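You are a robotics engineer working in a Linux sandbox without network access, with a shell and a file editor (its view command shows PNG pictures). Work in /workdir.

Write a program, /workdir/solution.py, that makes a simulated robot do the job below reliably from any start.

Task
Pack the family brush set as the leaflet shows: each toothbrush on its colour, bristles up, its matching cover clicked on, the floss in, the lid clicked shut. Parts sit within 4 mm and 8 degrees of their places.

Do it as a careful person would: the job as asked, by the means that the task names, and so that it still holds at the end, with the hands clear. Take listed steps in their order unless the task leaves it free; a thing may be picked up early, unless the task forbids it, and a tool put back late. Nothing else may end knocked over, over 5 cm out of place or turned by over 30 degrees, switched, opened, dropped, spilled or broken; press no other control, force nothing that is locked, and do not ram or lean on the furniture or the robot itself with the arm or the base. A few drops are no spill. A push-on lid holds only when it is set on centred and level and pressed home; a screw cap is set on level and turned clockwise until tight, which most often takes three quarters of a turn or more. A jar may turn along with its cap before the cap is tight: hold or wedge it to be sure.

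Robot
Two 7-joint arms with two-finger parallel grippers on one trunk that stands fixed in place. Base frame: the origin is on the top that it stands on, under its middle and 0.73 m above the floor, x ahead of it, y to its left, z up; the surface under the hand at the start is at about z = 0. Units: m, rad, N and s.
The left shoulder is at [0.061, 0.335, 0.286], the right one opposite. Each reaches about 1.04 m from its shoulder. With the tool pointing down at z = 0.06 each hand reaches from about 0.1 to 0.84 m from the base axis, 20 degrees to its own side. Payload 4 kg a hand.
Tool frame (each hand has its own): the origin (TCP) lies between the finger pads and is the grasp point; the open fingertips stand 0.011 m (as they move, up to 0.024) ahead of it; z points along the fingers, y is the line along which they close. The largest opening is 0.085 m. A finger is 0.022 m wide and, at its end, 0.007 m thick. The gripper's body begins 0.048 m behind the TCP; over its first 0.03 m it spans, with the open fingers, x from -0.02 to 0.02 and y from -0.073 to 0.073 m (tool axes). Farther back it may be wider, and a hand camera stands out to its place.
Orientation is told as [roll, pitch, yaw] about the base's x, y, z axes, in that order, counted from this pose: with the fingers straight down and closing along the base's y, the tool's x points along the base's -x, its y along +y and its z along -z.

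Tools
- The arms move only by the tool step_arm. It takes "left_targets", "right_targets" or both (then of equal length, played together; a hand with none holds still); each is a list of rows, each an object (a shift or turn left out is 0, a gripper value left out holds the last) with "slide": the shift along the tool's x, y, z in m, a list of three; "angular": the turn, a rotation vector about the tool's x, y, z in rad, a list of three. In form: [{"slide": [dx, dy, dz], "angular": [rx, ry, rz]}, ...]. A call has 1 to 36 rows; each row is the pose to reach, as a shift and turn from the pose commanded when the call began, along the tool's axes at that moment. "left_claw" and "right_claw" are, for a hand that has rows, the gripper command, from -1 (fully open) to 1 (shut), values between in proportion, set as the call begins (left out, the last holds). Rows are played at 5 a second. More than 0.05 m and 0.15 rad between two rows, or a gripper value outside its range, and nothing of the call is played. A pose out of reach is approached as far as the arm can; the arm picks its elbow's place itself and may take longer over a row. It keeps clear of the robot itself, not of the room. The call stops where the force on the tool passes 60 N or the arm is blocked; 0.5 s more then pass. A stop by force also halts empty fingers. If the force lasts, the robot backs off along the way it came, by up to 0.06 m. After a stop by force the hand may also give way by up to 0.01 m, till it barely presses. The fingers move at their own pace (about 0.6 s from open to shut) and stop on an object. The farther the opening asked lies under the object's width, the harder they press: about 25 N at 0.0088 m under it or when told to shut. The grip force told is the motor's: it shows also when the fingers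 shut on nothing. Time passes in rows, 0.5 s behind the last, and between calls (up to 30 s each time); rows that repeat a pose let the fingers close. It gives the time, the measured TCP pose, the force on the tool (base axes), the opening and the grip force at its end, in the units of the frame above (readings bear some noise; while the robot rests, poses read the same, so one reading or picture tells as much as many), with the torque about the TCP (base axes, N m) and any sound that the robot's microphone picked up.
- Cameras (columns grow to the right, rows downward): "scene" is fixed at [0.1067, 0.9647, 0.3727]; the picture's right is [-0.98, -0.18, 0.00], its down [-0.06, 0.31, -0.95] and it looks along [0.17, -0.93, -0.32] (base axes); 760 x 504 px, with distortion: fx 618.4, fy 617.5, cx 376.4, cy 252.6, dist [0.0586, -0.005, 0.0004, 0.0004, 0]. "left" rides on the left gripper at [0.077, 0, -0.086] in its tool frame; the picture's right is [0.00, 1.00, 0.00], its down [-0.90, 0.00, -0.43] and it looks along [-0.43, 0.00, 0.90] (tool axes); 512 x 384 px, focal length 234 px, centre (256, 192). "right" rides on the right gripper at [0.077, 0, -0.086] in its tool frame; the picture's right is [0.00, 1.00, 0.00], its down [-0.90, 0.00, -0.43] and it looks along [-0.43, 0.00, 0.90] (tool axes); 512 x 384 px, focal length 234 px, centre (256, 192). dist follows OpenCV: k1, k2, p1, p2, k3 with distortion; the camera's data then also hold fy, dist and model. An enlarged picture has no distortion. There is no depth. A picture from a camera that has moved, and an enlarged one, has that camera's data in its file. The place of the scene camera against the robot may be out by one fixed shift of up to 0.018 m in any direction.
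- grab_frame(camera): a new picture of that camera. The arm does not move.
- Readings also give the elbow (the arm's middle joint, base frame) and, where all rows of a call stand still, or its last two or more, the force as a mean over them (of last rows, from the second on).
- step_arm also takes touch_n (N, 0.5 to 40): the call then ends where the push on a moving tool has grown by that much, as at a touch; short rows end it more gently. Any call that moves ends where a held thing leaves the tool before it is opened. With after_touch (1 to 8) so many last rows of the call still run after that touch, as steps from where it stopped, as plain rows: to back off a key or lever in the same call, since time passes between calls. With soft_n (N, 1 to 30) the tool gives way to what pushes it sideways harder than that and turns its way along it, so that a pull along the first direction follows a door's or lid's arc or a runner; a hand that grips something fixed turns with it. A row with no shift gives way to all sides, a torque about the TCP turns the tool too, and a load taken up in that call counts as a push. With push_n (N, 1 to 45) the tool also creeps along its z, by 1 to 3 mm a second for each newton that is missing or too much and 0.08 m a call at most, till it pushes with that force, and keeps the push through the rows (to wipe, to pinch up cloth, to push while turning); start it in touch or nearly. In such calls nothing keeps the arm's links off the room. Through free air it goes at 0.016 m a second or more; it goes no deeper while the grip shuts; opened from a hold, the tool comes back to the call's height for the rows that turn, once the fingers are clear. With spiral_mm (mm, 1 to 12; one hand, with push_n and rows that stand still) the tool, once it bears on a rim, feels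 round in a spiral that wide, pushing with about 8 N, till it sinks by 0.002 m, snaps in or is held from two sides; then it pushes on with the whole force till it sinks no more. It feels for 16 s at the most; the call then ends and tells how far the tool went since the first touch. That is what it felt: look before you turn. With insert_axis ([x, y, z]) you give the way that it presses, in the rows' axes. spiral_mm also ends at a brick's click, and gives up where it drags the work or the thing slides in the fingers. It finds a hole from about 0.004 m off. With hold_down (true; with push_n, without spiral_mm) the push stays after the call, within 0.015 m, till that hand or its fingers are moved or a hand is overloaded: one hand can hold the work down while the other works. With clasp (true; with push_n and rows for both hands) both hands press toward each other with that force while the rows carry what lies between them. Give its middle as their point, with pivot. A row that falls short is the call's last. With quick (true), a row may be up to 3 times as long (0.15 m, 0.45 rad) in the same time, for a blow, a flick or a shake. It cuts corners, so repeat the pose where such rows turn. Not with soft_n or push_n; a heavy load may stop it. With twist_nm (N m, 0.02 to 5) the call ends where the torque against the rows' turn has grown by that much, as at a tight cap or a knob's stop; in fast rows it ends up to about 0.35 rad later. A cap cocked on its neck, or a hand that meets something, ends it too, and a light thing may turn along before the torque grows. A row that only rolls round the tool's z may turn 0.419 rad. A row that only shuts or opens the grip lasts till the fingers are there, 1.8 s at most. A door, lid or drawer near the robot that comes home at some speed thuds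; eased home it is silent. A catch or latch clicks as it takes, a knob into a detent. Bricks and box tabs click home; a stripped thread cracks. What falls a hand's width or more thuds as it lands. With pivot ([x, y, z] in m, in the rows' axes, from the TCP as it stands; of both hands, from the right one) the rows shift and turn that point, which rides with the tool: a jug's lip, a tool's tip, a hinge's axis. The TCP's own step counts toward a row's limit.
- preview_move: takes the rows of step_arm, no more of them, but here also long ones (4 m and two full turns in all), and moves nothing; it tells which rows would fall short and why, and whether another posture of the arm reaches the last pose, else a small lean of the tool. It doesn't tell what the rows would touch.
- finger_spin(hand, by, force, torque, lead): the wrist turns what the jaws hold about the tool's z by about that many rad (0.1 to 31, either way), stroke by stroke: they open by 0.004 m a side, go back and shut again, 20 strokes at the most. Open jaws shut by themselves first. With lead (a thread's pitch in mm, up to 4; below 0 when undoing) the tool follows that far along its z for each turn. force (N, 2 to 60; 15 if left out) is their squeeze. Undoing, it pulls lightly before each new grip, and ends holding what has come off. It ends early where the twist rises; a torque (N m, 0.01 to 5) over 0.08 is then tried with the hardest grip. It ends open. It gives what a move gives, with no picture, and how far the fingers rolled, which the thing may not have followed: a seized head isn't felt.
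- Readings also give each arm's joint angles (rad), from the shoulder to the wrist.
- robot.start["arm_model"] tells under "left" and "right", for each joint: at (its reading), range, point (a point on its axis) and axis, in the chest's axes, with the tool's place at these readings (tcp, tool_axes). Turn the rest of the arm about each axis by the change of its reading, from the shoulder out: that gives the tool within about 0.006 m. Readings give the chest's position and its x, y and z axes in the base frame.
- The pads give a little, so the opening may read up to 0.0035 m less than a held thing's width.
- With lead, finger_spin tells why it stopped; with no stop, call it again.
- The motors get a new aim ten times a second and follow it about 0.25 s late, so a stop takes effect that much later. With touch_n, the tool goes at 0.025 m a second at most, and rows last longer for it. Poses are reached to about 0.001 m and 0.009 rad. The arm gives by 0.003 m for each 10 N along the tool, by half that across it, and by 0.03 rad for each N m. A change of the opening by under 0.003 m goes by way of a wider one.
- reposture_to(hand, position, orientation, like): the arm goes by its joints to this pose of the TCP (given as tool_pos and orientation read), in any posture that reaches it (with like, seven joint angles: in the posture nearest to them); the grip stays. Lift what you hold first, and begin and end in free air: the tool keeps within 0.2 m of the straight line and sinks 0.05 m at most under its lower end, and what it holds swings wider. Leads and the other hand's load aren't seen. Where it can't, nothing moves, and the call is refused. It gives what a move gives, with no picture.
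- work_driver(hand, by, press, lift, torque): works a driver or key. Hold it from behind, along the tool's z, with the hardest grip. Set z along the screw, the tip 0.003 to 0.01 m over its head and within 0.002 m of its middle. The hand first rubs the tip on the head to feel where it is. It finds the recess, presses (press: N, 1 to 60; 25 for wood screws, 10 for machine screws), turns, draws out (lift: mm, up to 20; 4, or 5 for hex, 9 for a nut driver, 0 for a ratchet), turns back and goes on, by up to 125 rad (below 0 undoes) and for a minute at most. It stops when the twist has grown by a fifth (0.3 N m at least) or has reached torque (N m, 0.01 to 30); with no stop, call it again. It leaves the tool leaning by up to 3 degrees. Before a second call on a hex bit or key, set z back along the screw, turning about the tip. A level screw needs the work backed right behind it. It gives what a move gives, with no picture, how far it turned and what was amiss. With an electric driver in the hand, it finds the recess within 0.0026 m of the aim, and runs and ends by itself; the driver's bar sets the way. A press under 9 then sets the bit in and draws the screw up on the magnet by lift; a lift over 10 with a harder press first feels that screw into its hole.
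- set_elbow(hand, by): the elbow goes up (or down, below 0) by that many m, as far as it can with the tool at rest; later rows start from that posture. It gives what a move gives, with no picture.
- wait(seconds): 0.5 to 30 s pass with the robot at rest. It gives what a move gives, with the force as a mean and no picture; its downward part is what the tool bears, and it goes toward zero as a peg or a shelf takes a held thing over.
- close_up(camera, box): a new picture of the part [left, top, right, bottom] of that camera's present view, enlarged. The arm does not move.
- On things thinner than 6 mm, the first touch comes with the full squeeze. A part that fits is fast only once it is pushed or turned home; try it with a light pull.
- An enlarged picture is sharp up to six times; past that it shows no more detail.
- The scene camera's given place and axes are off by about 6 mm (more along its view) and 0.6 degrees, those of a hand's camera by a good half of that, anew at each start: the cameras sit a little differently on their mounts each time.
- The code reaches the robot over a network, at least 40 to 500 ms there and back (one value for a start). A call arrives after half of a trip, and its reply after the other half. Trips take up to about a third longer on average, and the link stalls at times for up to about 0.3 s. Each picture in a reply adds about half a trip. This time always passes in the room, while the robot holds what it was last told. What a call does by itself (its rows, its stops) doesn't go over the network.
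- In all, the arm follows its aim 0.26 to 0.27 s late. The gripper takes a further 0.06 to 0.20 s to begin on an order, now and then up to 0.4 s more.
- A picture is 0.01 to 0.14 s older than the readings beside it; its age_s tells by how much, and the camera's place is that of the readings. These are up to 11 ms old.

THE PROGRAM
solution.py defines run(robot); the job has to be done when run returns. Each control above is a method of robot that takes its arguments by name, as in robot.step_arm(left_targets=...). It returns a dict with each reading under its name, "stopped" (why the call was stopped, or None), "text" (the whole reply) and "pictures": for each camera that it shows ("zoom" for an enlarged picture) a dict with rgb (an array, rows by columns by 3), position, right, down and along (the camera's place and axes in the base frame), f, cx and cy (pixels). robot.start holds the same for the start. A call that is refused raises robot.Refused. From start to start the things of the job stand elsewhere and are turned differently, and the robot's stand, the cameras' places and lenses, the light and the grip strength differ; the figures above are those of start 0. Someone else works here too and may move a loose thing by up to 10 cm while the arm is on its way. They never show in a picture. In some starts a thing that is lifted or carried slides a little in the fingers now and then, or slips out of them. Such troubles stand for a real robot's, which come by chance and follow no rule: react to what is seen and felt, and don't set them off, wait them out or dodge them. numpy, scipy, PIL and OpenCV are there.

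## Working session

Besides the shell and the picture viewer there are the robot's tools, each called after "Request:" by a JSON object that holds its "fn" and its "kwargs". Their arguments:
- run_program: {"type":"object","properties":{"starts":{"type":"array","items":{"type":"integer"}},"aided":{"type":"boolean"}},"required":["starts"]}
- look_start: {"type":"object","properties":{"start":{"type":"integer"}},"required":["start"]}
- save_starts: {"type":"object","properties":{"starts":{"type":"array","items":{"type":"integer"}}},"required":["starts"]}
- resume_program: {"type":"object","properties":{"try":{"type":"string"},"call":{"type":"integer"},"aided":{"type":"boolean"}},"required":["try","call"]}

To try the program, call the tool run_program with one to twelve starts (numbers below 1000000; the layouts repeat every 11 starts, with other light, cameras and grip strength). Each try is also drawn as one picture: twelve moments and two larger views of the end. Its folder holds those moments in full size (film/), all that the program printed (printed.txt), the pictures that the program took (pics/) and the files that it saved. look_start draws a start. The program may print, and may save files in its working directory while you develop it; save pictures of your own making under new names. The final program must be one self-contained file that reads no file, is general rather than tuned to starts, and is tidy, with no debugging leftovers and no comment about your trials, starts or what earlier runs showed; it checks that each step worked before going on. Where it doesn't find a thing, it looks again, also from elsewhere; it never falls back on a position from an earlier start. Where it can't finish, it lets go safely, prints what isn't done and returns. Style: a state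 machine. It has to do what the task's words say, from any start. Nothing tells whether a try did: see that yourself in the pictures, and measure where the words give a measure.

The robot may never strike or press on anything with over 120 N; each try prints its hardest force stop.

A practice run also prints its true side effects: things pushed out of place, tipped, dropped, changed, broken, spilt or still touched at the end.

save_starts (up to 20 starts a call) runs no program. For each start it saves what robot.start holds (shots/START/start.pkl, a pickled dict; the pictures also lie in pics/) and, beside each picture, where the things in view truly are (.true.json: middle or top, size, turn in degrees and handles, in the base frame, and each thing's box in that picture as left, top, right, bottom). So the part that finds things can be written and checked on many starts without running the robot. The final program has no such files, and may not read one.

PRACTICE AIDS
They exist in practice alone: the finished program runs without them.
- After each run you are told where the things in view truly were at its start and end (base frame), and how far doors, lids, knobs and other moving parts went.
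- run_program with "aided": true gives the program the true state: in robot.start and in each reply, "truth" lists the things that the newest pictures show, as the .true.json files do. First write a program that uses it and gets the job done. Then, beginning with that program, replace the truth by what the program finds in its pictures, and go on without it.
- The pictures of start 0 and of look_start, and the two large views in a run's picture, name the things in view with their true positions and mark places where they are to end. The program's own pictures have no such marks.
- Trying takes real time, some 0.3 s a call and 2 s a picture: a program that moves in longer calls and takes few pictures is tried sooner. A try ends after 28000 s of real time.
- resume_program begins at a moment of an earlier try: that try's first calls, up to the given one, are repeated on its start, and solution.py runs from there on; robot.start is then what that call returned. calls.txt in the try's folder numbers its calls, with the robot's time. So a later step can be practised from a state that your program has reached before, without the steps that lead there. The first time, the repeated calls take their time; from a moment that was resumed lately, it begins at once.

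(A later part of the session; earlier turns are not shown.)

```bash
cd /workdir; cat src/30_motion.py
```

```text
# ------------------------------------------------------------------------------------------------ room and arms

WIDE_OPEN = 0.085
CAMERA_ON_TOOL = shift(0.077, 0, -0.086) @ turn(-0.4444 * Y) @ turn(np.pi / 2 * Z)
TOOL_LENGTH, UPPER_ARM, FOREARM = 0.3095, 0.4208, 0.3143
NEAR_REACH, EASY_REACH, FAR_REACH = 0.257, 0.38, 0.718
SAFE_HEIGHT = 0.32
LONGEST_ROW = (0.048, 0.145)
GIVE = np.array([0.15, 0.15, 0.4]) * MM     # of the tool, for each newton


def fingertip(opening):
    """How far the fingertips stand ahead of the tool's origin."""
    return 0.024 - 0.93 * (0.057 - np.sqrt(0.057 ** 2 - (opening / 2 - 0.005) ** 2))


@functools.lru_cache(maxsize=None)
def hand_points(narrow, wide):
    """Points on the fingers and on the rest of a hand whose opening moves between two widths."""
    fingers, body = [], []
    for opening in (narrow, wide):
        inner, tip = opening / 2, fingertip(opening)
        for back, thickness in ((0, 7.2), (9, 13), (22, 15)):
            height = (tip - back * MM,) * 2
            fingers.append(lattice((-0.0113, 0.0113), (inner, inner + thickness * MM), height, 0.003))
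        body.append(lattice((-0.018, 0.018), (inner, inner + 0.026), (tip - 0.04,) * 2, 0.013))
    body.append(lattice((-0.02, 0.02), (0, 0.063 + 0.12 * wide), (-0.078, -0.048), 0.02))
    body.append(lattice((0.066, 0.098), (0, 0.012), (-0.111, -0.081), 0.016))
    body.append(lattice((0.04, 0.08), (0, 0.045), (-0.18, -0.145), 0.025))
    around = np.linspace(0, np.pi, 7)
    for back in np.arange(0.085, 0.37, 0.03):
        radius = 0.04 if back < 0.13 else 0.048 if back < 0.25 else 0.065
        body.append(np.c_[radius * np.cos(around), radius * np.sin(around), np.full(len(around), -back)])
    return tuple(np.concatenate(side + [points * (1, -1, 1) for points in side]) for side in (fingers, body))


class Relief:
    """The height of everything on the table, as a map with one cell a millimetre."""
    ORIGIN, SIZE = np.array([-0.2, -0.9]), (1100, 1800)

    def __init__(self, solids, leaflet):
        self.height = np.zeros(self.SIZE, np.float32)
        for solid in sorted(solids, key=lambda points: points[:, 2].max()):
            cells = np.round((solid[:, 1::-1] - self.ORIGIN[::-1]) / MM).astype(np.int32)
            cv2.fillConvexPoly(self.height, cv2.convexHull(cells), float(solid[:, 2].max()))
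        self.height = np.maximum(self.height, leaflet)
        self.padded = cv2.dilate(self.height, np.ones((13, 13), np.uint8)) + 0.004

    def cells(self, points):
        cells = np.clip(np.round((points[..., :2] - self.ORIGIN) / MM).astype(int), 0, np.subtract(self.SIZE, 1))
        return cells[..., 0], cells[..., 1]

    def clearance(self, points, padded=False):
        return float((points[:, 2] - (self.padded if padded else self.height)[self.cells(points)]).min())

    def fits(self, tool, narrow, wide=None, spare=0.001):
        fingers, body = hand_points(round(narrow, 3), round(wide or narrow, 3))
        return self.clearance(apply(tool, fingers)) >= spare and self.clearance(apply(tool, body), True) >= 0

    def passes(self, tool, opening, load=None):
        """Whether the hand, with the points of its load, has room to travel through this pose."""
        points = np.concatenate(hand_points(round(opening, 3), round(opening, 3)) + (() if load is None else (load,)))
        return self.clearance(apply(tool, points), True) >= 0.002


class Arm:
    """One arm. Every move is reckoned from the measured pose and checked on arrival."""

    def __init__(self, link, name):
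        self.link, self.name = link, name
        start, model = link.reply, link.reply["arm_model"][name]
        self.shoulder = np.array(model["point"][1]) @ np.array(start["chest axes"]) + start["chest position"]
        self.sense = np.sign(model["axis"][0][2])
        shot = start["pictures"][name]
        self.focal, self.frame = shot["f"], np.array(shot["rgb"].shape[1::-1], float)
        self.mount, self.bias, self.gains, self.case = np.eye(4), np.eye(4), np.ones(3), None
        self.dead_ends = []     # poses of the tool to which no way was found

    def reading(self, name):
        return self.link.reply[f"{self.name}_{name}"]

    @property
    def told_pose(self):
        angles = Rotation.from_euler("xyz", self.reading("orientation"))
        return placed(turn(angles.as_rotvec()) @ DOWN, self.reading("tool_pos"))

    @property
    def pose(self):
        return self.told_pose @ self.bias

    @property
    def opening(self):
        return self.reading("grip_width")

    @property
    def force(self):
        return np.array(self.reading("wrist_force"))

    @property
    def askew(self):
        """Whether the elbow has wandered far from its upright plane."""
        return abs(self.reading("joint angles")[2]) > 0.7

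    def wrist(self, tool):
        return tool[:3, 3] - TOOL_LENGTH * tool[:3, 2] - self.shoulder

    def bearing(self, tool):
        wrist = self.wrist(tool)
        return np.arctan2(wrist[1], wrist[0])

    def twist(self, tool):
        """The last joint's angle for this pose, counted from the middle of its range."""
        return wrap(lean_and_yaw(tool)[1] - self.bearing(tool) - np.pi)

    def idle_pose(self, x, y):
        """An easy pose high above the table; y counts toward the arm's own side."""
        spot = (x, y * np.sign(self.shoulder[1]), SAFE_HEIGHT)
        return tool_pose(spot, np.pi + self.bearing(tool_pose(spot, 0)))

    def posture(self, tool):
        """Rough joint angles for this pose, with the elbow up."""
        wrist, bearing = self.wrist(tool), self.bearing(tool)
        elbow = np.arccos(np.clip((wrist @ wrist - UPPER_ARM ** 2 - FOREARM ** 2) / (2 * UPPER_ARM * FOREARM), -1, 1))
        shoulder = (np.arctan2(np.hypot(*wrist[:2]), wrist[2])
                    - np.arctan2(FOREARM * np.sin(elbow), UPPER_ARM + FOREARM * np.cos(elbow)))
        slope = shoulder + elbow
        forearm = np.array([np.sin(slope) * np.cos(bearing), np.sin(slope) * np.sin(bearing), np.cos(slope)])
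        bend = np.arccos(np.clip(forearm @ tool[:3, 2], -1, 1))
        return [self.sense * bearing, shoulder, 0.0, elbow, 0.0, bend, self.sense * self.twist(tool)]

    def strain(self, tool):
        """Zero for an easy pose, more near the arm's limits, infinite beyond them."""
        reach = np.linalg.norm(self.wrist(tool))
        if not NEAR_REACH <= reach <= FAR_REACH:
            return np.inf
        joints = self.posture(tool)
        margins = np.array([(reach - NEAR_REACH) / 0.04, (FAR_REACH - reach) / 0.03,
                            (1.95 - joints[5]) / 0.2, (2.9 - abs(joints[6])) / 0.4])
        return np.inf if margins.min() < 0 else float(np.maximum(1 - margins, 0).sum())

    def shuns(self, tool):
        return any(is_near(tool, dead_end, 0.05, 0.5) for dead_end in self.dead_ends)

    def way(self, stations, stride=0.04, swivel=0.13):
        """Rows from the present pose through the stations, in arcs round the shoulder and turning as the wrist allows."""
        here, rows = self.pose, [self.pose]
        joint = self.sense * self.reading("joint angles")[6]
        twist = joint + wrap(self.twist(here) - joint)
        for station in stations:
            if np.allclose(station, here) and station is not stations[-1]:
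                continue
            (lean, yaw), (next_lean, next_yaw) = lean_and_yaw(here), lean_and_yaw(station)
            spin = self.twist(station) - twist + wrap(self.bearing(station) - self.bearing(here))
            if gap(here, station)[1] < 0.1:
                spin = wrap(next_yaw - yaw)
            distance = np.linalg.norm(station[:3, 3] - here[:3, 3])
            radii = [np.hypot(*self.wrist(pose)[:2]) for pose in (here, station)]
            count = int(np.ceil(max(distance / stride, np.hypot(spin, np.linalg.norm(next_lean - lean)) / swivel, 1)))
            for share in np.arange(1, count + 1) / count:
                row = placed(turn(lean + share * (next_lean - lean)) @ turn((yaw + share * spin) * Z) @ DOWN,
                             here[:3, 3] + share * (station[:3, 3] - here[:3, 3]))
                wrist = self.wrist(row)[:2]
                lack = min(np.interp(share, (0, 1), radii), EASY_REACH) - np.hypot(*wrist)
                if lack > 0 and distance > 0.08:
                    row[:2, 3] += lack * unit(wrist)
                rows += steps_between(rows[-1], row, *LONGEST_ROW)
            twist += spin - wrap(self.bearing(station) - self.bearing(here))
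            here = station
        return rows[1:]

    def targets(self, rows):
        """The rows as seen from the present pose, with turns that count on past half a circle."""
        back, angular, targets = inverse(self.pose), np.zeros(3), []
        for row in rows:
            short = rotation_vector(back @ row)
            angular = min(short, short - 2 * np.pi * unit(short), key=lambda vector: np.linalg.norm(vector - angular))
            targets.append({"slide": (back @ row)[:3, 3].tolist(), "angular": angular.tolist()})
        return {f"{self.name}_targets": targets}

    def reaches(self, rows):
        keep = np.unique(np.linspace(0, len(rows) - 1, min(len(rows), 36)).round().astype(int))
        try:
            return "fall short" not in self.link.ask("preview_move", **self.targets([rows[i] for i in keep]))["text"]
        except Setback:
            return False

    def play(self, rows, opening=None, **options):
        """Plays the rows; returns why they were stopped, or None."""
        if opening is not None:
            options[f"{self.name}_claw"] = float(np.clip(1 - 2 * opening / WIDE_OPEN, -1, 1))
        while rows:
            start = self.pose
            count = min([36] + [number for number, row in enumerate(rows) if gap(start, row)[1] > 2.9])
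            part, rows = rows[:count], rows[count:]
            if stopped := self.link.call("step_arm", **self.targets(part), **options)["stopped"]:
                return stopped
            distance, angle = gap(self.pose, part[-1])
            if distance > 0.008 + 0.02 * gap(start, part[-1])[0] or angle > 0.04:
                raise Setback(f"the {self.name} arm fell short by {distance / MM:.0f} mm and {angle:.2f} rad")
            if rows:
                rows = self.way(rows[:1]) + rows[1:]
        return None

    def follow(self, rows, opening=None):
        if stopped := self.play(rows, opening):
            raise Setback(stopped)

    def move(self, *stations, opening=None, stride=0.02):
        self.follow(self.way(stations, stride), opening)

    def reposture(self, tool):
        """Goes by its joints to a pose that points straight down, and arrives in its usual posture."""
        self.link.call("reposture_to", hand=self.name, position=tool[:3, 3].tolist(),
                       orientation=[0.0, 0.0, float(heading(tool @ DOWN))], like=list(map(float, self.posture(tool))))

    def feel(self, tool, force, stride):
        """Moves until the pose is reached or the tool meets something; tells whether it met something."""
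        stopped = self.play(self.way([tool], stride, 0.03), touch_n=force)
        if stopped and "left the tool" in stopped:
            raise Setback(stopped)
        return bool(stopped)

    def set_fingers(self, opening):
        self.play([self.pose], opening)

    def nudge(self, step):
        """A small shift of the aim along the base's axes; against something fixed, it only changes the push."""
        if stopped := self.link.call("step_arm", **self.targets([shift(*step) @ self.pose] * 2))["stopped"]:
            raise Setback(stopped)

    def steer(self, spot, tolerance):
        """Homes in on a spot close by, against the friction in the joints."""
        for _ in range(2):
            if np.linalg.norm(error := spot - self.pose[:3, 3]) > tolerance:
                self.nudge(error)

    def press(self, force, lowest):
        """Presses straight down in short steps; ends at the force, the height or a click."""
        spot = self.pose[:2, 3]
        for _ in range(25):
            push = self.force
            if push[2] >= force or self.pose[2, 3] <= lowest or self.link.latched:
                break
            aside = GIVE[:2] * (push[:2] - np.clip(push[:2], -1, 1)) + 0.4 * (spot - self.pose[:2, 3])
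            self.nudge((*aside, -1.2 * MM))

    def feel_round(self, force):
        """Feels for the way down in a small spiral, and then pushes straight down with the force."""
        self.link.call("step_arm", **self.targets([self.pose] * 2), push_n=force, spiral_mm=6,
                       insert_axis=(-self.pose[2, :3]).tolist())

    def ease(self):
        """Takes the push off what the tool is pressing on."""
        for _ in range(4):
            if self.force[2] > 1.5:
                self.nudge(GIVE * self.force)

    def picture(self, scenery=(), subject=None):
        """A picture of the whole view, or an enlarged one of the subject's points."""
        if subject is None:
            shot = self.link.call("grab_frame", camera=self.name)["pictures"][self.name]
        else:
            points = apply(inverse(self.pose @ CAMERA_ON_TOOL @ self.mount), subject)
            pixels = np.clip(self.frame / 2 + self.focal * points[:, :2] / np.maximum(points[:, 2:], 0.01), 0, self.frame)
            size = self.frame * np.clip((np.ptp(pixels, axis=0) / self.frame).max(), 0.2, 1)
            corner = np.clip((pixels.min(0) + pixels.max(0) - size) / 2, 0, self.frame - size)
            shot = self.link.call("close_up", camera=self.name, box=[int(edge) for edge in (*corner, *corner + size)]
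                                  )["pictures"]["zoom"]
        picture = Picture(shot, self, scenery)
        # The camera's place tells the tool's pose more exactly than the tool's own readings do.
        self.bias = inverse(self.told_pose) @ picture.tool
        return picture


class Link:
    """The robot, with its newest readings and the sounds of catches that have not been dealt with yet."""

    def __init__(self, robot):
        self.robot, self.reply, self.sounds = robot, dict(robot.start), []

    @property
    def latched(self):
        """Whether a catch has been heard to take, and not to pop open since."""
        return bool(self.sounds) and self.sounds[-1] != "pop"

    def ask(self, control, **arguments):
        try:
            reply = getattr(self.robot, control)(**arguments)
        except self.robot.Refused as refusal:
            raise Setback(f"{control} was refused: {refusal}") from None
        self.sounds += re.findall("snap|click|pop", str(reply.get("heard")))
        return reply

    def call(self, control, **arguments):
        self.reply.update(self.ask(control, **arguments))
        return self.reply
```

```bash
cd /workdir; cat src/40_job.py
```

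```text
# ------------------------------------------------------------------------------------------------------ the job

MOST_SURVEYS, MOST_ATTEMPTS, MOST_SETBACKS = 6, 20, 60
WIDTH_TOLERANCE, NEAR_THE_TABLE = 0.0025, 0.12
TOUCH, FINGERTIP_FORCE, LID_ON_RIM_FORCE = 4.0, 20.0, 28.0


class State(enum.Enum):
    SURVEY = "find the case and the leaflet"
    CALIBRATE = "calibrate the hands' cameras on the case"
    CHOOSE = "choose what to do next"
    SEARCH = "find a part and measure how it lies"
    DEVISE = "find a way to move it"
    MAKE_ROOM = "make room for the hand"
    PICK = "take it"
    SET_ASIDE = "set it down, to take it anew"
    HAND_OVER = "pass it to the other hand"
    SEAT = "put it in its place and press it home"
    PRESS = "press it home where it lies"
    VERIFY = "check the case and all that is in it"
    RECOVER = "let go and get clear after a setback"
    FINISH = "park the arms and report"
    DONE = "done"


class Job:
    """The state machine: each state is a method that checks its own result and returns the next state."""

    def __init__(self, robot):
        self.cell = Cell(robot)
        self.overview, self.sweeps, self.surveys, self.setbacks = [], itertools.count(), 0, 0
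        self.part = self.plan = self.source = None
        self.held = None        # the part's pose in the tool's frame, while it is in the hand
        self.calibrated, self.verified = set(), True

    def run(self):
        state = State.SURVEY
        while state is not State.DONE:
            try:
                state = getattr(self, state.name.lower())()
            except Setback as setback:
                print(f"Could not {state.value}{f' ({self.part.name})' if self.part else ''}: {setback}")
                self.setbacks += 1
                state = State.RECOVER if self.setbacks < MOST_SETBACKS else State.FINISH
            self.listen()

    def listen(self):
        """A catch that was heard is that of the part at hand; but after a pop, no cover is trusted until pressed again."""
        link, part = self.cell.link, self.part
        if link.sounds and part:
            part.clicked = part.kind.clicks and link.latched
            if "pop" in link.sounds and part.kind is not LID:
                for brush in (other for other in self.cell.parts if other.kind is COVERED_BRUSH):
                    brush.packed = brush.pressed = False
        link.sounds.clear()

    def survey(self):
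        cell = self.cell
        self.surveys += 1
        if self.surveys > MOST_SURVEYS:
            return State.FINISH
        self.overview = cell.sweep(next(self.sweeps))
        score, case, colours = max(map(find_case, self.overview), key=lambda found: found[0])
        if score < 0.35:
            raise Setback("the case is not in sight")
        for arm in cell.arms:
            arm.case = case
        if all(part.pose is None for part in cell.parts):
            cell.case_shape, cell.parts = case_shape(colours), packing_list(colours)
        cell.leaflet, self.calibrated = find_leaflet(self.overview, case), set()
        return State.CALIBRATE

    def calibrate(self):
        cell = self.cell
        for arm in sorted(cell.arms, key=lambda arm: arm is not cell.arm):
            cell.calibrate(arm)
            self.calibrated.add(arm)
        cell.leaflet = find_leaflet(self.overview, cell.arm.case)
        return State.CHOOSE

    def choose(self):
        """Every part is located before any is moved, so that the hands can keep clear of them all."""
        cell = self.cell
        if len(self.calibrated) < len(cell.arms):
            return State.SURVEY
        lid_first = cell.is_covered or self.part is cell.lid and cell.lid.pose is None
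        if not self.verified and not lid_first:
            return State.VERIFY
        order = [cell.lid] if lid_first else sorted(cell.parts, key=lambda part: not part.trapped)
        unpacked = [part for part in order if not part.packed]
        if not unpacked or unpacked[0].attempts >= MOST_ATTEMPTS:
            return State.FINISH
        unseen = [part for part in unpacked if part.pose is None and (part is unpacked[0] or not part.missing)]
        self.part = self.part if self.part in unseen else (unseen + unpacked)[0]
        if unseen:
            return State.SEARCH
        return State.PRESS if cell.needs_only_a_push(self.part) else State.DEVISE

    def wide_looks(self, part):
        """Ever wider looks for the part: the pictures at hand, a view from over where it was, new sweeps of the table."""
        if part.hint is None:
            yield self.overview
        else:
            yield list(self.cell.views(part.hint[:3, 3] * (1, 1, 0), 0.3, PART_VIEWS[1:]))
        for _ in SWEEPS:
            self.overview = self.cell.sweep(next(self.sweeps))
            yield self.overview

    def search(self):
        cell, part, tried = self.cell, self.part, []
        pose = None if part.hint is None else cell.examine(part, part.hint[:3, 3], [part.hint])
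        looks = self.wide_looks(part)
        while pose is None and (pictures := next(looks, None)) is not None:
            untried = (spot for spot in cell.candidates(part, pictures)
                       if all(np.linalg.norm(spot - other) > 0.02 for other in tried))
            for spot in itertools.islice(untried, 4):
                tried.append(spot)
                if (pose := cell.examine(part, spot)) is not None:
                    break
        part.missing = pose is None
        if part.missing:
            part.attempts += MOST_ATTEMPTS // 4
            raise Setback("it is nowhere to be seen")
        cell.note(part, pose)
        return State.CHOOSE

    def devise(self):
        cell, part = self.cell, self.part
        part.attempts += 1
        its_turn = part is next(other for other in cell.parts if not other.packed)
        # A lid that has not clicked is better set aside, so that what lies under it can be checked.
        self.plan = Planner(cell, part).best_move(its_turn, set_aside=not self.verified)
        return State.PICK if self.plan else State.MAKE_ROOM

    def make_room(self):
        """A part that no grip reaches is looked at once more; if that does not help, a neighbour is set aside."""
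        part = self.part
        for neighbour in self.cell.parts_near(part.pose[:3, 3], 0.05) if part.trapped else ():
            if neighbour is not part and (plan := Planner(self.cell, neighbour).best_move(False, set_aside=True)):
                self.part, self.plan = neighbour, plan
                return State.PICK
        part.trapped = True
        part.lose(part.pose)
        raise Setback("no grip reaches it")

    def pick(self):
        cell, part, plan = self.cell, self.part, self.plan
        arm, pose = plan.arm, part.pose
        part.tried += ((arm, plan.source @ plan.grip.tool),)
        cell.travel(arm, plan.source @ plan.grip.tool @ shift(z=-HOVER), plan.opening)
        part.lose(pose)
        picture = arm.picture(cell.scenery(), apply(pose, part.outline * 1.3))
        seen = fit([picture], part.shape, pose, SLIDING, axes=shift(*pose[:3, 3]))
        if seen.share < 0.6 or gap(seen.pose, pose)[0] > 0.005:
            raise Setback("it is no longer where it was")
        self.source, part.pressed = seen.pose @ inverse(pose) @ plan.source, False
        self.held, part.trapped = self.close_on(plan, self.source), False
        arm.move(raised(arm.pose, 0.016), stride=0.005)
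        return State.SEAT if plan.seats else State.HAND_OVER if plan.onward else State.SET_ASIDE

    @staticmethod
    def close_on(plan, pose):
        """Grips the part at the pose; returns its pose in the tool's frame."""
        arm, tool = plan.arm, pose @ plan.grip.tool
        for back in (0.028, 0.02):
            arm.move(tool @ shift(z=-back))
        if arm.feel(tool, 2 * TOUCH, 0.003):
            raise Setback("the fingers met something")
        arm.steer(tool[:3, 3], 1.2 * MM)
        arm.set_fingers(0.0)
        if abs(arm.opening - plan.grip.width) > WIDTH_TOLERANCE:
            raise Setback(f"the fingers closed to {arm.opening / MM:.1f} mm")
        error = inverse(arm.pose) @ tool
        return placed(turn(rotation_vector(error) * Y), error[:3, 3] * (1, 0, 1)) @ inverse(plan.grip.tool)

    def hand_over(self):
        give, take = self.plan, self.plan.onward
        self.carry(give.target)
        pose, leaving = give.arm.pose @ self.held, take
        try:
            take.arm.move(*(pose @ take.grip.tool @ shift(z=-back) for back in (0.12, HOVER)), opening=take.opening,
                          stride=0.04)
            self.held = self.close_on(take, pose)
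            self.plan, self.source, self.cell.arm, leaving = take, None, take.arm, give
        finally:
            leaving.arm.set_fingers(leaving.grip.width + 0.02)
            leaving.arm.move(leaving.arm.pose @ shift(z=-0.08))
            self.cell.park(leaving.arm)
        return State.SEAT

    def carry(self, pose):
        """Brings the held part to the pose, and checks that it is still in the hand."""
        arm = self.plan.arm
        self.cell.travel(arm, pose @ inverse(self.held), load=apply(self.held, self.part.kind.points))
        if abs(arm.opening - self.plan.grip.width) > WIDTH_TOLERANCE:
            raise Setback("it has slipped")

    def let_go(self):
        """Opens the fingers a little and draws them back."""
        arm = self.cell.arm
        if self.held is not None:
            self.part.lose(arm.pose @ self.held)
            self.held = None
        arm.set_fingers(min(arm.opening + RELEASE, WIDE_OPEN))
        if arm.pose[2, 3] < NEAR_THE_TABLE:
            arm.move(arm.pose @ shift(z=-0.025), stride=0.006)

    def set_aside(self):
        arm, target = self.plan.arm, self.plan.target
        if target is self.source:
            self.source = None
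        self.carry(raised(target, 0.02))
        if arm.feel(target @ inverse(self.held), TOUCH, 0.002):
            arm.ease()
        self.let_go()
        return State.CHOOSE

    def look_in_hand(self):
        """Measures how the part sits in the fingers: as it was gripped, or sunk and pivoted under its weight."""
        arm, part = self.plan.arm, self.part
        picture = arm.picture(self.cell.scenery(), apply(arm.pose @ self.held, part.outline * 1.3))
        pads, expected = picture.tool @ shift(z=self.held[2, 3]), picture.tool @ self.held
        seen = fit([picture], part.shape, expected, HELD, NARROW_SEARCH, pads)
        plumb = pads @ turn(np.arctan2(-pads[2, 0], max(-pads[2, 2], 0.5)) * Y)
        slid = max((fit([picture], part.shape, plumb @ turn(pitch * Y) @ inverse(plumb) @ expected, SLID, axes=plumb)
                    for pitch in (0, -0.15, 0.15)), key=lambda each: each.merit)
        if slid.share > seen.share + 0.06 or gap(seen.pose, expected)[0] > MM:
            seen = slid
        if seen.share < 0.6:
            raise Setback("it cannot be made out in the hand")
        self.held = inverse(picture.tool) @ seen.pose

    def look_at_brush(self):
        """Measures where the brush lies that the held cover goes on."""
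        arm, brush = self.plan.arm, self.part.brush
        pose = self.cell.seat(self.part, arm) @ inverse(COVER_ON_BRUSH)
        in_hand = [piece.at(arm.pose @ self.held) for piece in self.part.shape]
        picture = arm.picture(self.cell.scenery(brush) + in_hand, apply(pose, corners((-100, -20), (-20, 20), (0,))))
        seen = fit([picture], brush.shape, pose, SLIDING * (1, 1, 1, 1, 1, 0.01), NARROW_SEARCH)
        if seen.share < 0.6:
            self.verified = False
            raise Setback("its brush is not where it was")
        brush.pose = seen.pose

    def seat(self):
        cell, part, arm, kind = self.cell, self.part, self.plan.arm, self.part.kind
        back = -0.025 * (self.plan.target @ self.plan.grip.tool)[:3, 0] * (1, 1, 0) * (kind is COVER)
        self.carry(shift(*back + 0.03 * Z) @ self.plan.target)
        if kind is COVER:
            self.look_at_brush()
        self.look_in_hand()
        seat = min(part.ways_round(cell.seat(part, arm)), key=lambda pose: gap(pose, self.plan.target)[1])
        goal = seat @ inverse(self.held)
        if not cell.relief().fits(goal, self.plan.grip.width - 0.002, spare=-MM):
            raise Setback("it has slid too far in the fingers")
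        arm.move(raised(goal, 0.028), raised(goal, kind.entry + 0.008), stride=0.01)
        for height in (0.005, 0.002):
            arm.move(raised(goal, kind.entry + height))
        self.source = None
        self.push_home(goal, kind.force)
        if part.brush and cell.link.latched:
            # The brush lies loosely in its lane and now goes with the cover, so both can be centred.
            error = (arm.case @ part.seat - arm.pose @ self.held)[:3, 3]
            arm.steer(arm.pose[:3, 3] + error * (1, 1, 0), 1.8 * MM)
            part.brush.pose = arm.case @ part.brush.seat
        self.let_go()
        return State.CHOOSE

    def push_home(self, tool, force):
        """Lowers the tool to about this pose and presses, up to the force or until the part clicks."""
        arm, self.verified = self.plan.arm, False
        arm.feel(raised(tool, 0.0005), TOUCH, 0.0015)
        arm.press(force, tool[2, 3] - 0.004)
        arm.ease()
        if self.part.kind is LID and not self.cell.link.latched:
            arm.feel_round(LID_ON_RIM_FORCE)
            arm.ease()

    def press(self):
        cell, part = self.cell, self.part
        part.attempts += 1
        part.pose, part.pressed = cell.seat(part, cell.arm), True
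        plan = self.plan = Planner(cell, part).best_press()
        if plan is None:
            part.lose(part.pose)
            raise Setback("the fingertips do not reach it")
        tool = cell.seat(part, plan.arm) @ plan.grip.tool
        cell.travel(plan.arm, raised(tool, HOVER), plan.opening)
        for height in (0.02, 0.014):
            plan.arm.move(raised(tool, height))
        part.lose(part.pose)
        self.push_home(tool, FINGERTIP_FORCE)
        plan.arm.move(raised(tool, 0.025))
        return State.CHOOSE

    def verify(self):
        """Checks the case and the parts in it from three sides; any part in doubt is then looked at closely."""
        cell, case, newest = self.cell, self.cell.arm.case, self.part
        if just_placed := newest.pose is None and gap(newest.hint, cell.seat(newest, cell.arm))[0] < 0.01:
            newest.pose = newest.hint
        cell.join_covers()
        subject = apply(case, corners((-92, 92), (-106, 106), (FLOOR, 35)))
        pictures = list(cell.views(subject.mean(0), 0.24, CASE_VIEWS, subject))
        seen = fit(pictures, cell.case_shape, cell.arm.case, SLIDING)
        if seen.share < 0.6 or gap(seen.pose, cell.arm.case)[0] > 0.0015:
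            self.calibrated.discard(cell.arm)
            raise Setback("the case is not where it was")
        for part in cell.parts[::-1]:
            if part.packed or part is newest and just_placed:
                for picture in pictures:
                    picture.allow_for(cell.scenery(part))
                seen = best_fit(pictures, part.shape, [part.pose])
                cell.note(part, seen.pose)
                if seen.share < GOOD_FIT or not (part.packed or part.brush):
                    part.lose(seen.pose)
        self.verified = True
        return State.CHOOSE

    def recover(self):
        """A part that is still in the hand goes back to where it came from, or else is lowered where it is."""
        arm = self.cell.arm
        if self.held is not None:
            self.verified = self.verified and not self.plan.seats
            if arm.opening > 0.004 and self.source is not None:
                self.plan, self.held = replace(self.plan, target=self.source), inverse(self.plan.grip.tool)
                return State.SET_ASIDE
            if arm.opening > 0.004:
                with contextlib.suppress(Setback):
                    arm.feel(raised(arm.pose, 0.02 - arm.pose[2, 3]), TOUCH, 0.002)
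                    arm.ease()
        if arm is not None:
            # Loose parts may have been moved under the hand, or by it, so they are looked at again.
            for part in self.cell.parts_near(arm.pose[:3, 3], 0.13) if arm.pose[2, 3] < NEAR_THE_TABLE else ():
                if not part.packed:
                    part.lose(part.pose)
            with contextlib.suppress(Setback):
                self.let_go()
        return State.CHOOSE

    def finish(self):
        if self.held is not None:
            self.source = None
            self.recover()
        for arm in sorted(self.cell.arms, key=lambda arm: arm is not self.cell.arm):
            try:
                self.cell.park(arm)
            except Setback as setback:
                print(f"Could not park the {arm.name} arm: {setback}")
        missing = [part.name for part in self.cell.parts if not part.packed] if self.cell.parts else ["the whole set"]
        print(f"Not packed: {', '.join(missing)}." if missing else "The set is packed and the lid has clicked shut.")
        return State.DONE


def run(robot):
    Job(robot).run()
```

```bash
cd /workdir; cat src/10_geometry.py src/15_models.py src/35_parts.py
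```

```text
"""Packs the family brush set: brushes, head covers, floss, lid.

Lengths are in metres and angles in radians; poses are 4 x 4 matrices. The case's frame has its origin on the
table under the case's middle, x across the lanes (away from the floss pocket) and y from the heads to the tails.
A part's frame has its origin in the part's middle, x along it and z out of its top.
"""
import contextlib
import enum
import functools
import itertools
import re
from dataclasses import dataclass, replace

import cv2
import numpy as np
from scipy.optimize import linear_sum_assignment
from scipy.spatial.transform import Rotation

MM = 1e-3
X, Y, Z = np.eye(3)


class Setback(Exception):
    """A step did not work; the job goes on by looking again."""


# ---------------------------------------------------------------------------------------------------- geometry

def shift(x=0.0, y=0.0, z=0.0):
    pose = np.eye(4)
    pose[:3, 3] = x, y, z
    return pose


def turn(vector):
    pose = np.eye(4)
    pose[:3, :3] = cv2.Rodrigues(np.asarray(vector, float))[0]
    return pose


def placed(pose, position):
    pose = pose.copy()
    pose[:3, 3] = position
    return pose


def nudged(pose, step):
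    """The pose shifted by step[:3] and turned by step[3:], both along its own axes."""
    return pose @ placed(turn(step[3:]), step[:3])


def raised(pose, height):
    return shift(z=height) @ pose


def inverse(pose):
    result = np.eye(4)
    result[:3, :3] = pose[:3, :3].T
    result[:3, 3] = -pose[:3, :3].T @ pose[:3, 3]
    return result


def apply(pose, points):
    return np.asarray(points) @ pose[:3, :3].T + pose[:3, 3]


def rotation_vector(pose):
    return Rotation.from_matrix(pose[:3, :3]).as_rotvec()


def gap(first, second):
    """Distance and angle between two poses."""
    between = inverse(first) @ second
    return np.linalg.norm(between[:3, 3]), np.arccos(np.clip((np.trace(between) - 2) / 2, -1, 1))


def is_near(first, second, distance, angle):
    return bool(np.less(gap(first, second), (distance, angle)).all())


def steps_between(first, last, stride, swivel):
    """Evenly spaced poses after the first, up to the last, that lie no farther apart than the stride and the swivel."""
    between = inverse(first) @ last
    count = int(np.ceil(max(*np.divide(gap(first, last), (stride, swivel)), 1)))
    return [nudged(first, np.r_[between[:3, 3], rotation_vector(between)] * number / count)
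            for number in range(1, count)] + [last]


def unit(vector):
    return vector / np.maximum(np.linalg.norm(vector, axis=-1, keepdims=True), 1e-12)


def wrap(angle):
    return (angle + np.pi) % (2 * np.pi) - np.pi


def swing(source, target):
    """The rotation vector of the shortest turn from one direction to another."""
    axis = np.cross(source, target)
    return unit(axis) * np.arctan2(np.linalg.norm(axis), source @ target)


def heading(pose):
    return np.arctan2(pose[1, 0], pose[0, 0])


def tilt(pose):
    return np.arccos(np.clip(pose[2, 2], -1, 1))


def levelled(pose):
    return placed(turn(heading(pose) * Z), pose[:3, 3])


def squared(pose):
    """The pose, rolled about its x axis until its y or its z axis is level."""
    roll = np.arctan2(pose[2, 1], pose[2, 2])
    return pose @ turn(-wrap(4 * roll) / 4 * X)


def corners(x, y, z):
    """The corners of a box given by three ranges in millimetres."""
    return np.array(list(itertools.product(x, y, z)), float) * MM


def lattice(x, y, z, spacing):
    axes = [np.linspace(low, high, 1 + int(np.ceil((high - low) / spacing))) for low, high in (x, y, z)]
    return np.stack(np.meshgrid(*axes), -1).reshape(-1, 3)


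DOWN = np.diag([-1.0, 1.0, -1.0, 1.0])
HALF_TURN = turn(np.pi * Z)


def tool_pose(position, yaw, pitch=0.0):
    """A tool that points down; a positive pitch lifts its camera."""
    return placed(turn(yaw * Z) @ turn(pitch * Y) @ DOWN, position)


def lean_and_yaw(tool):
    lean = swing(-Z, tool[:3, 2])
    return lean, heading(turn(-lean) @ tool @ DOWN)


# ------------------------------------------------------------------------------------------- the set, as convex pieces

COLOURS = ("orange", "green", "pink", "blue")
LANES = (-27.3, 2.7, 32.7, 62.7)
FLOOR, BOARD_TOP = 13.5, 10.2
LEAFLET_SLOPE, LEAFLET_HEIGHT = 2.2, 0.28
PRINTED_UNDER, SOLID, PRINTED_ON_TOP = -1, 0, 1


@dataclass(frozen=True, eq=False)
class Piece:
    """A convex piece; the cameras look for its outline if it has a tint."""
    points: np.ndarray
    tint: str = None
    layer: int = SOLID

    def at(self, pose):
        return Piece(apply(pose, self.points), self.tint, self.layer)


def around(middle, size):
    return middle - size / 2, middle + size / 2


def oval(x, y, z):
    angles = np.linspace(0, 2 * np.pi, 12, endpoint=False)
    return np.c_[np.mean(x) + np.ptp(x) / 2 * np.cos(angles), np.mean(y) + np.ptp(y) / 2 * np.sin(angles),
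                 np.full(len(angles), z)] * MM


def rounded(x, y, z, radius):
    """A box with rounded edges."""
    core = corners(*((low + radius, high - radius) for low, high in (x, y, z)))
    fan = unit(np.array(list(itertools.product((0, 1), repeat=3))[1:], float))
    return (core[:, None] + radius * MM * np.sign(core - core.mean(0))[:, None] * fan).reshape(-1, 3)


def walls(x, y, z, thickness, tint=None):
    def sides(low, high):
        return (low, low + thickness), (high - thickness, high)

    return [Piece(corners(*plan, z), tint) for plan in (*zip(sides(*x), (y, y)), *zip((x, x), sides(*y)))]


def case_shape(colours):
    pieces = walls((-89, 89), (-106, 106), (FLOOR, 28), 5)
    for lane, colour in zip(LANES, colours):
        pieces += [Piece(corners(around(lane, 22), y, (FLOOR,)), colour, PRINTED_UNDER)
                   for y in ((-94.2, -54), (-8.2, 49.9))]
        pieces += [Piece(corners(around(lane, 8), (-84, -65), (FLOOR, 20))),
                   Piece(corners(around(lane, 8), (92, 96), (FLOOR, 28)))]
        for y in ((-28, -20), (62, 70)):
            pieces += [Piece(corners(around(lane + side, 3), y, (FLOOR, 31.5))) for side in (-8, 8)]
            pieces.append(Piece(corners(around(lane, 19), y, (FLOOR, 20))))
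    return pieces


CASE_FLOOR = [Piece(corners((-89, 89), (-106, 106), (FLOOR - 0.2,)), "maroon"),
              *(Piece(corners(around(lane, 22), (-54, 96), (FLOOR - 0.1,)), "white") for lane in LANES),
              *walls((-78, -45), (-27, 27), (FLOOR, 18), 5, "white")]
BOARD = corners((-105, 175), (-400, 400), (0, BOARD_TOP))
FIXTURES = [BOARD, corners((-89, 89), (-106, 106), (BOARD_TOP, FLOOR)), corners((-78, -45), (-27, 27), (FLOOR, 19.5)),
            *(corners(around(x, 18), around(y, 18), (BOARD_TOP, 19)) for x in (-88, 88) for y in (-105, 105)),
            *(corners((-79, 109), around(y, 10), (BOARD_TOP, 23)) for y in (226, 316))]

# Along the handle: place, width, underside, top.
HANDLE = ((-63, 5.2, -4.3, 1.0), (-52, 5.4, -4.2, 1.3), (-35, 9.7, -4.8, 2.4), (-22, 12.2, -5.2, 2.5),
          (-10, 12.3, -5.4, 2.3), (22, 10.6, -5.4, 2.3), (55, 12.1, -5.5, 2.6), (75, 9.7, -4.8, 1.6), (90.7, 7.3, -4.5, 0.9))
HEAD_MIDDLE = -76.6


def handle_shape(colour):
    rings = [oval((low, high), around(0, width), place)[:, ::-1] for place, width, low, high in HANDLE]
    thumb_pad = np.r_[corners((-0.3, 29.3), around(0, 3.4), (2.1,)), corners((8, 21), around(0, 5.6), (2.1,))]
    return [*(Piece(np.r_[first, second], colour) for first, second in zip(rings, rings[1:])),
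            Piece(thumb_pad, "white", PRINTED_ON_TOP)]


def brush_shape(colour):
    pieces = handle_shape(colour)
    pieces.append(Piece(rounded(around(HEAD_MIDDLE, 27.2), around(0, 10.8), (-4.6, -0.5), 1.5), "white"))
    for number in range(-2, 3):
        tuft = corners(around(HEAD_MIDDLE + 4.52 * number, 3.5), around(0, 8.4), (-0.5, 4.5))
        pieces.append(Piece(tuft, "white" if number % 2 else colour))
    return pieces


def cover_shape(colour):
    length = around(0, 36)
    return [Piece(rounded(length, around(0, 19), (3.75, 6.75), 1.4), colour),
            Piece(corners(length, around(0, 19), (-1.2, 3.75)), colour),
            *(Piece(corners(length, around(side, 2.4), (-6.75, 0)), colour) for side in (-8.3, 8.3)),
            *(Piece(oval(around(x, 2), around(0, 2), 6.75), "ink", PRINTED_ON_TOP) for x in (-8, 0, 8))]


def floss_shape():
    letters = (corners(around(-15, 2.6), (-6.6, 5.4), (9,)), corners(around(-8.8, 2.6), (-6.6, 6.4), (9,)),
               oval(around(-1.5, 8.4), (-6.6, 2.5), 9))
    return [Piece(rounded(around(0, 48), around(0, 28), around(0, 18), 3.7), "white"),
            *(Piece(letter, "ink", PRINTED_ON_TOP) for letter in letters)]


def lid_shape():
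    """The lid is clear, so the cameras see it by its handle, whose middle is the origin of its frame."""
    return [Piece(rounded(around(0, 69.5), around(0, 15.6), (-9.5, 6.85), 3.7), "maroon")]

# ------------------------------------------------------------------------------------------ parts and their grips

TIP_AND_PALM = ((0, 0, 0.023), (0, 0, -0.05))


@dataclass(frozen=True, eq=False)
class Grip:
    """The tool's pose in a part's frame, the part's width between the pads, and how much the grip is disliked."""
    tool: np.ndarray
    width: float
    cost: float

    def leaves_room_for(self, other):
        """Whether two hands with these grips lie far enough apart along the part, at the fingertips and at the palm."""
        tips, palms = apply(self.tool, TIP_AND_PALM)[:, 0] - apply(other.tool, TIP_AND_PALM)[:, 0]
        return abs(tips) > 0.032 and np.sign(tips) * palms > 0.06


def packing_grips(sides, places, depths, pitches):
    """Grips from above; a side is the tool's yaw, the width and a cost. Earlier places and depths are preferred."""
    return [Grip(tool_pose((place * MM, 0, (11 * abs(np.sin(pitch)) - depth) * MM), yaw, pitch)
                 @ shift(z=-fingertip(width * MM)), width * MM, cost + 0.2 * first + 0.3 * second + 2 * abs(pitch))
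            for yaw, width, cost in sides for first, place in enumerate(places) for second, depth in enumerate(depths)
            for pitch in {sign * pitch for pitch in pitches for sign in (-1, 1)}]


def turning_grips(box):
    """Grips from all round, with which a part can be turned over or taken from a tight spot."""
    grips = []
    for side, pitch in itertools.product((0 * Z, Z, Z / 2, -Z / 2, X / 2, -X / 2), np.radians(np.arange(-180, 180, 15))):
        tool = turn(np.pi * side) @ tool_pose((0, 0, 0), 0, pitch)
        width, pad = np.ptp(box @ tool[:3, 1]), apply(inverse(tool), box * (1 - 0.3 * np.abs(tool[:3, 2])))[:, 2].min()
        for (depth, cost), aside in itertools.product(((4, 0.5), (1.5, 0.7), (-1, 1.2), (-3.5, 2.0)), (0, 6, -6)):
            if depth - pad / MM > 2.5:
                grips.append(Grip(tool @ shift(aside * MM, 0, depth * MM - fingertip(width)), width,
                                  cost + 0.15 * abs(aside)))
    return grips


def rolling_grips():
    """Grips on a brush that lies on either side or on its bristles."""
    return [replace(grip, tool=shift(z=-1.5 * MM) @ turn(quarters * np.pi / 2 * X) @ grip.tool)
            for quarters, width in ((1, 8), (2, 12), (3, 8))
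            for grip in packing_grips(across(width), (50, -15, 38, 62, -25), (4, 2, 0), (0, 0.3, 0.6))]


def across(width, cost=0.0):
    return [(0.0, width, 0.0), (np.pi, width, cost)]


def lengthwise(length, cost=0.0):
    return [(np.pi / 2, length, cost), (-np.pi / 2, length, cost)]


@dataclass(frozen=True, eq=False)
class Kind:
    """What parts of one kind have in common."""
    solids: list
    patch: np.ndarray   # the box in which it shows its tint
    height: float       # of that box, while the part lies about
    leans: list         # how it may lie, apart from half turns
    grips: list         # with which it is packed
    entry: float        # how far above its seat it may first touch something
    top: tuple          # where along it, and how high above its middle, fingertips can press on it
    force: float        # with which it is seated
    turning: tuple = ()  # grips with which it is turned over by setting it down
    rolling: tuple = ()  # grips with which it is turned over by passing it to the other hand
    clicks: bool = False
    symmetric: bool = False

    def points(self):
        box = self.solids[0]
        return lattice(*zip(box.min(0), box.max(0)), 0.008)

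    @property
    def variations(self):
        """Moves that change its silhouette little: half turns first, then quarter rolls and, if it is long, shifts."""
        middle = self.patch.mean(0)
        turns = [shift(*middle) @ turn(np.pi * axis) @ shift(*-middle) for axis in (X, Y, Z, X / 2, -X / 2)]
        shifts = (-0.02, -0.01, 0.01, 0.02) if np.ptp(self.patch[:, 0]) > 0.1 else ()
        return turns + [each @ shift(x) for each in (np.eye(4), *turns[:3]) for x in shifts]

    @property
    def presses(self):
        return packing_grips(across(0), self.top[:1], (-self.top[1],), (0, 0.1, 0.2, 0.3))


COVER_BOX, FLOSS_BOX, LID_HANDLE = (corners(*(around(0, side) for side in size))
                                    for size in ((36, 19, 13.5), (48, 28, 18), (70, 16, 14)))
COVER_ON_BRUSH = shift(HEAD_MIDDLE * MM, 0, 1.6 * MM)
ROLLS = [roll * X for roll in np.radians((0, 35, -35, 90))]
TUMBLES = ROLLS + [pitch * Y for pitch in np.radians((30, -30, 90))]

BRUSH = Kind([corners((-90, 91), around(0, 12.6), (-5.5, 2.7)), corners((-90, -63), around(0, 12.6), around(0, 11))],
             corners((-63, 91), around(0, 9), (-4, 2)), 0.024, ROLLS,
             packing_grips(across(12, 0.6), (5, 16, -5, 27, 38, 50, -16, 62), (8, 6, 4, 2.5), np.arange(0, 0.8, 0.15)),
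             entry=0.013, top=(14, 2.3), force=6, rolling=rolling_grips())
COVERED_BRUSH = replace(BRUSH, solids=[*BRUSH.solids, apply(COVER_ON_BRUSH, COVER_BOX)],
                        patch=corners((-95, 91), around(0, 11), (-4, 2)), top=(HEAD_MIDDLE, 8.35))
COVER = Kind([COVER_BOX], COVER_BOX, 0.017, TUMBLES,
             packing_grips(lengthwise(36), (0,), (-2.5,), (0, 0.1, 0.2)),   # between two covers, a finger would jam
             entry=0.011, top=(0, 6.75), force=20, turning=turning_grips(COVER_BOX), clicks=True, symmetric=True)
FLOSS = Kind([FLOSS_BOX], FLOSS_BOX * 0.93, 0.019, TUMBLES,
             packing_grips(across(28) + lengthwise(48, 0.3), (0,), (2, -0.5), (0, 0.15, 0.3)),
             entry=0.008, top=(0, 9), force=6, turning=turning_grips(FLOSS_BOX))
LID = Kind([corners(around(0, 209), around(0, 175), (-36, -7)), LID_HANDLE], LID_HANDLE * 0.93, 0.046, ROLLS[:1],
           packing_grips(across(16), (0,), (5,), (0, 0.1, 0.2, 0.3)),
           entry=0.02, top=(0, 6.85), force=20, clicks=True, symmetric=True)


@dataclass(eq=False)
class Part:
    name: str
    kind: Kind
    tint: str
    shape: list
    seat: np.ndarray            # in the case's frame
    brush: "Part" = None        # the brush that a cover belongs on
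    pose: np.ndarray = None     # where it was last seen, if it is believed to be there still
    hint: np.ndarray = None     # where to look for it first otherwise
    missing: bool = False
    trapped: bool = False       # no grip has reached it where it lies
    pressed: bool = False       # with the fingertips, since it was last put down
    clicked: bool = False
    packed: bool = False
    attempts: int = 0
    tried: tuple = ()           # the arms that have gone for it, each with the pose of its tool

    @property
    def outline(self):
        return np.concatenate([piece.points for piece in self.shape])

    def lose(self, hint):
        self.pose, self.hint, self.packed = None, hint, False

    def times_tried(self, arm, tool):
        return sum(other is arm and is_near(earlier, tool, 0.01, 0.4) for other, earlier in self.tried)

    def put_on(self, cover):
        """From now on, this brush and its cover are one part."""
        self.name, self.kind = f"covered {self.name}", COVERED_BRUSH
        self.shape = handle_shape(self.tint) + [piece.at(COVER_ON_BRUSH) for piece in cover.shape]

    def ways_round(self, pose):
        return [pose, pose @ HALF_TURN] if self.kind.symmetric else [pose]

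    def fills(self, pictures, pose):
        """Whether its outline, in this pose, is mostly filled with its tint."""
        patch = self.kind.patch
        points = apply(pose, lattice(*zip(patch.min(0), patch.max(0)), 0.004))
        seen = np.concatenate([picture.filling(self.tint, points) for picture in pictures])
        return seen.sum() > 0.45 * len(seen)

    def locate(self, pictures, spot, reach, guesses):
        """Fits its shape, from the guesses and from the poses near the spot that suit its silhouette best."""
        kind = self.kind
        suited = sorted((match for lean in kind.leans
                         for match in matches(pictures, self.tint, kind.patch, lean, spot, reach, (-0.01, 0.0, 0.01))[:1]),
                        key=lambda match: -match[0])
        if not (guesses := [*guesses, *(pose for _, pose in suited[:4])]):
            return None
        if kind is LID:
            return best_fit(pictures, self.shape, guesses, NEARLY_LEVEL)
        return best_fit(pictures, self.shape, guesses, FREE, kind.variations)


def packing_list(colours):
    """The parts in the leaflet's order."""
    def seat(x, y, z, yaw=np.pi / 2):
        return shift(x * MM, y * MM, z * MM) @ turn(yaw * Z)

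    brushes = [Part(f"{colour} brush", BRUSH, colour, brush_shape(colour), seat(lane, -0.6, 25.5))
               for lane, colour in zip(LANES, colours)]
    covers = [Part(f"{brush.tint} cover", COVER, brush.tint, cover_shape(brush.tint), brush.seat @ COVER_ON_BRUSH, brush)
              for brush in brushes]
    return [*brushes, *covers, Part("floss", FLOSS, "white", floss_shape(), seat(-61.7, 0, 22.5, -np.pi / 2)),
            Part("lid", LID, "maroon", lid_shape(), seat(0, 0, 48.8))]
```

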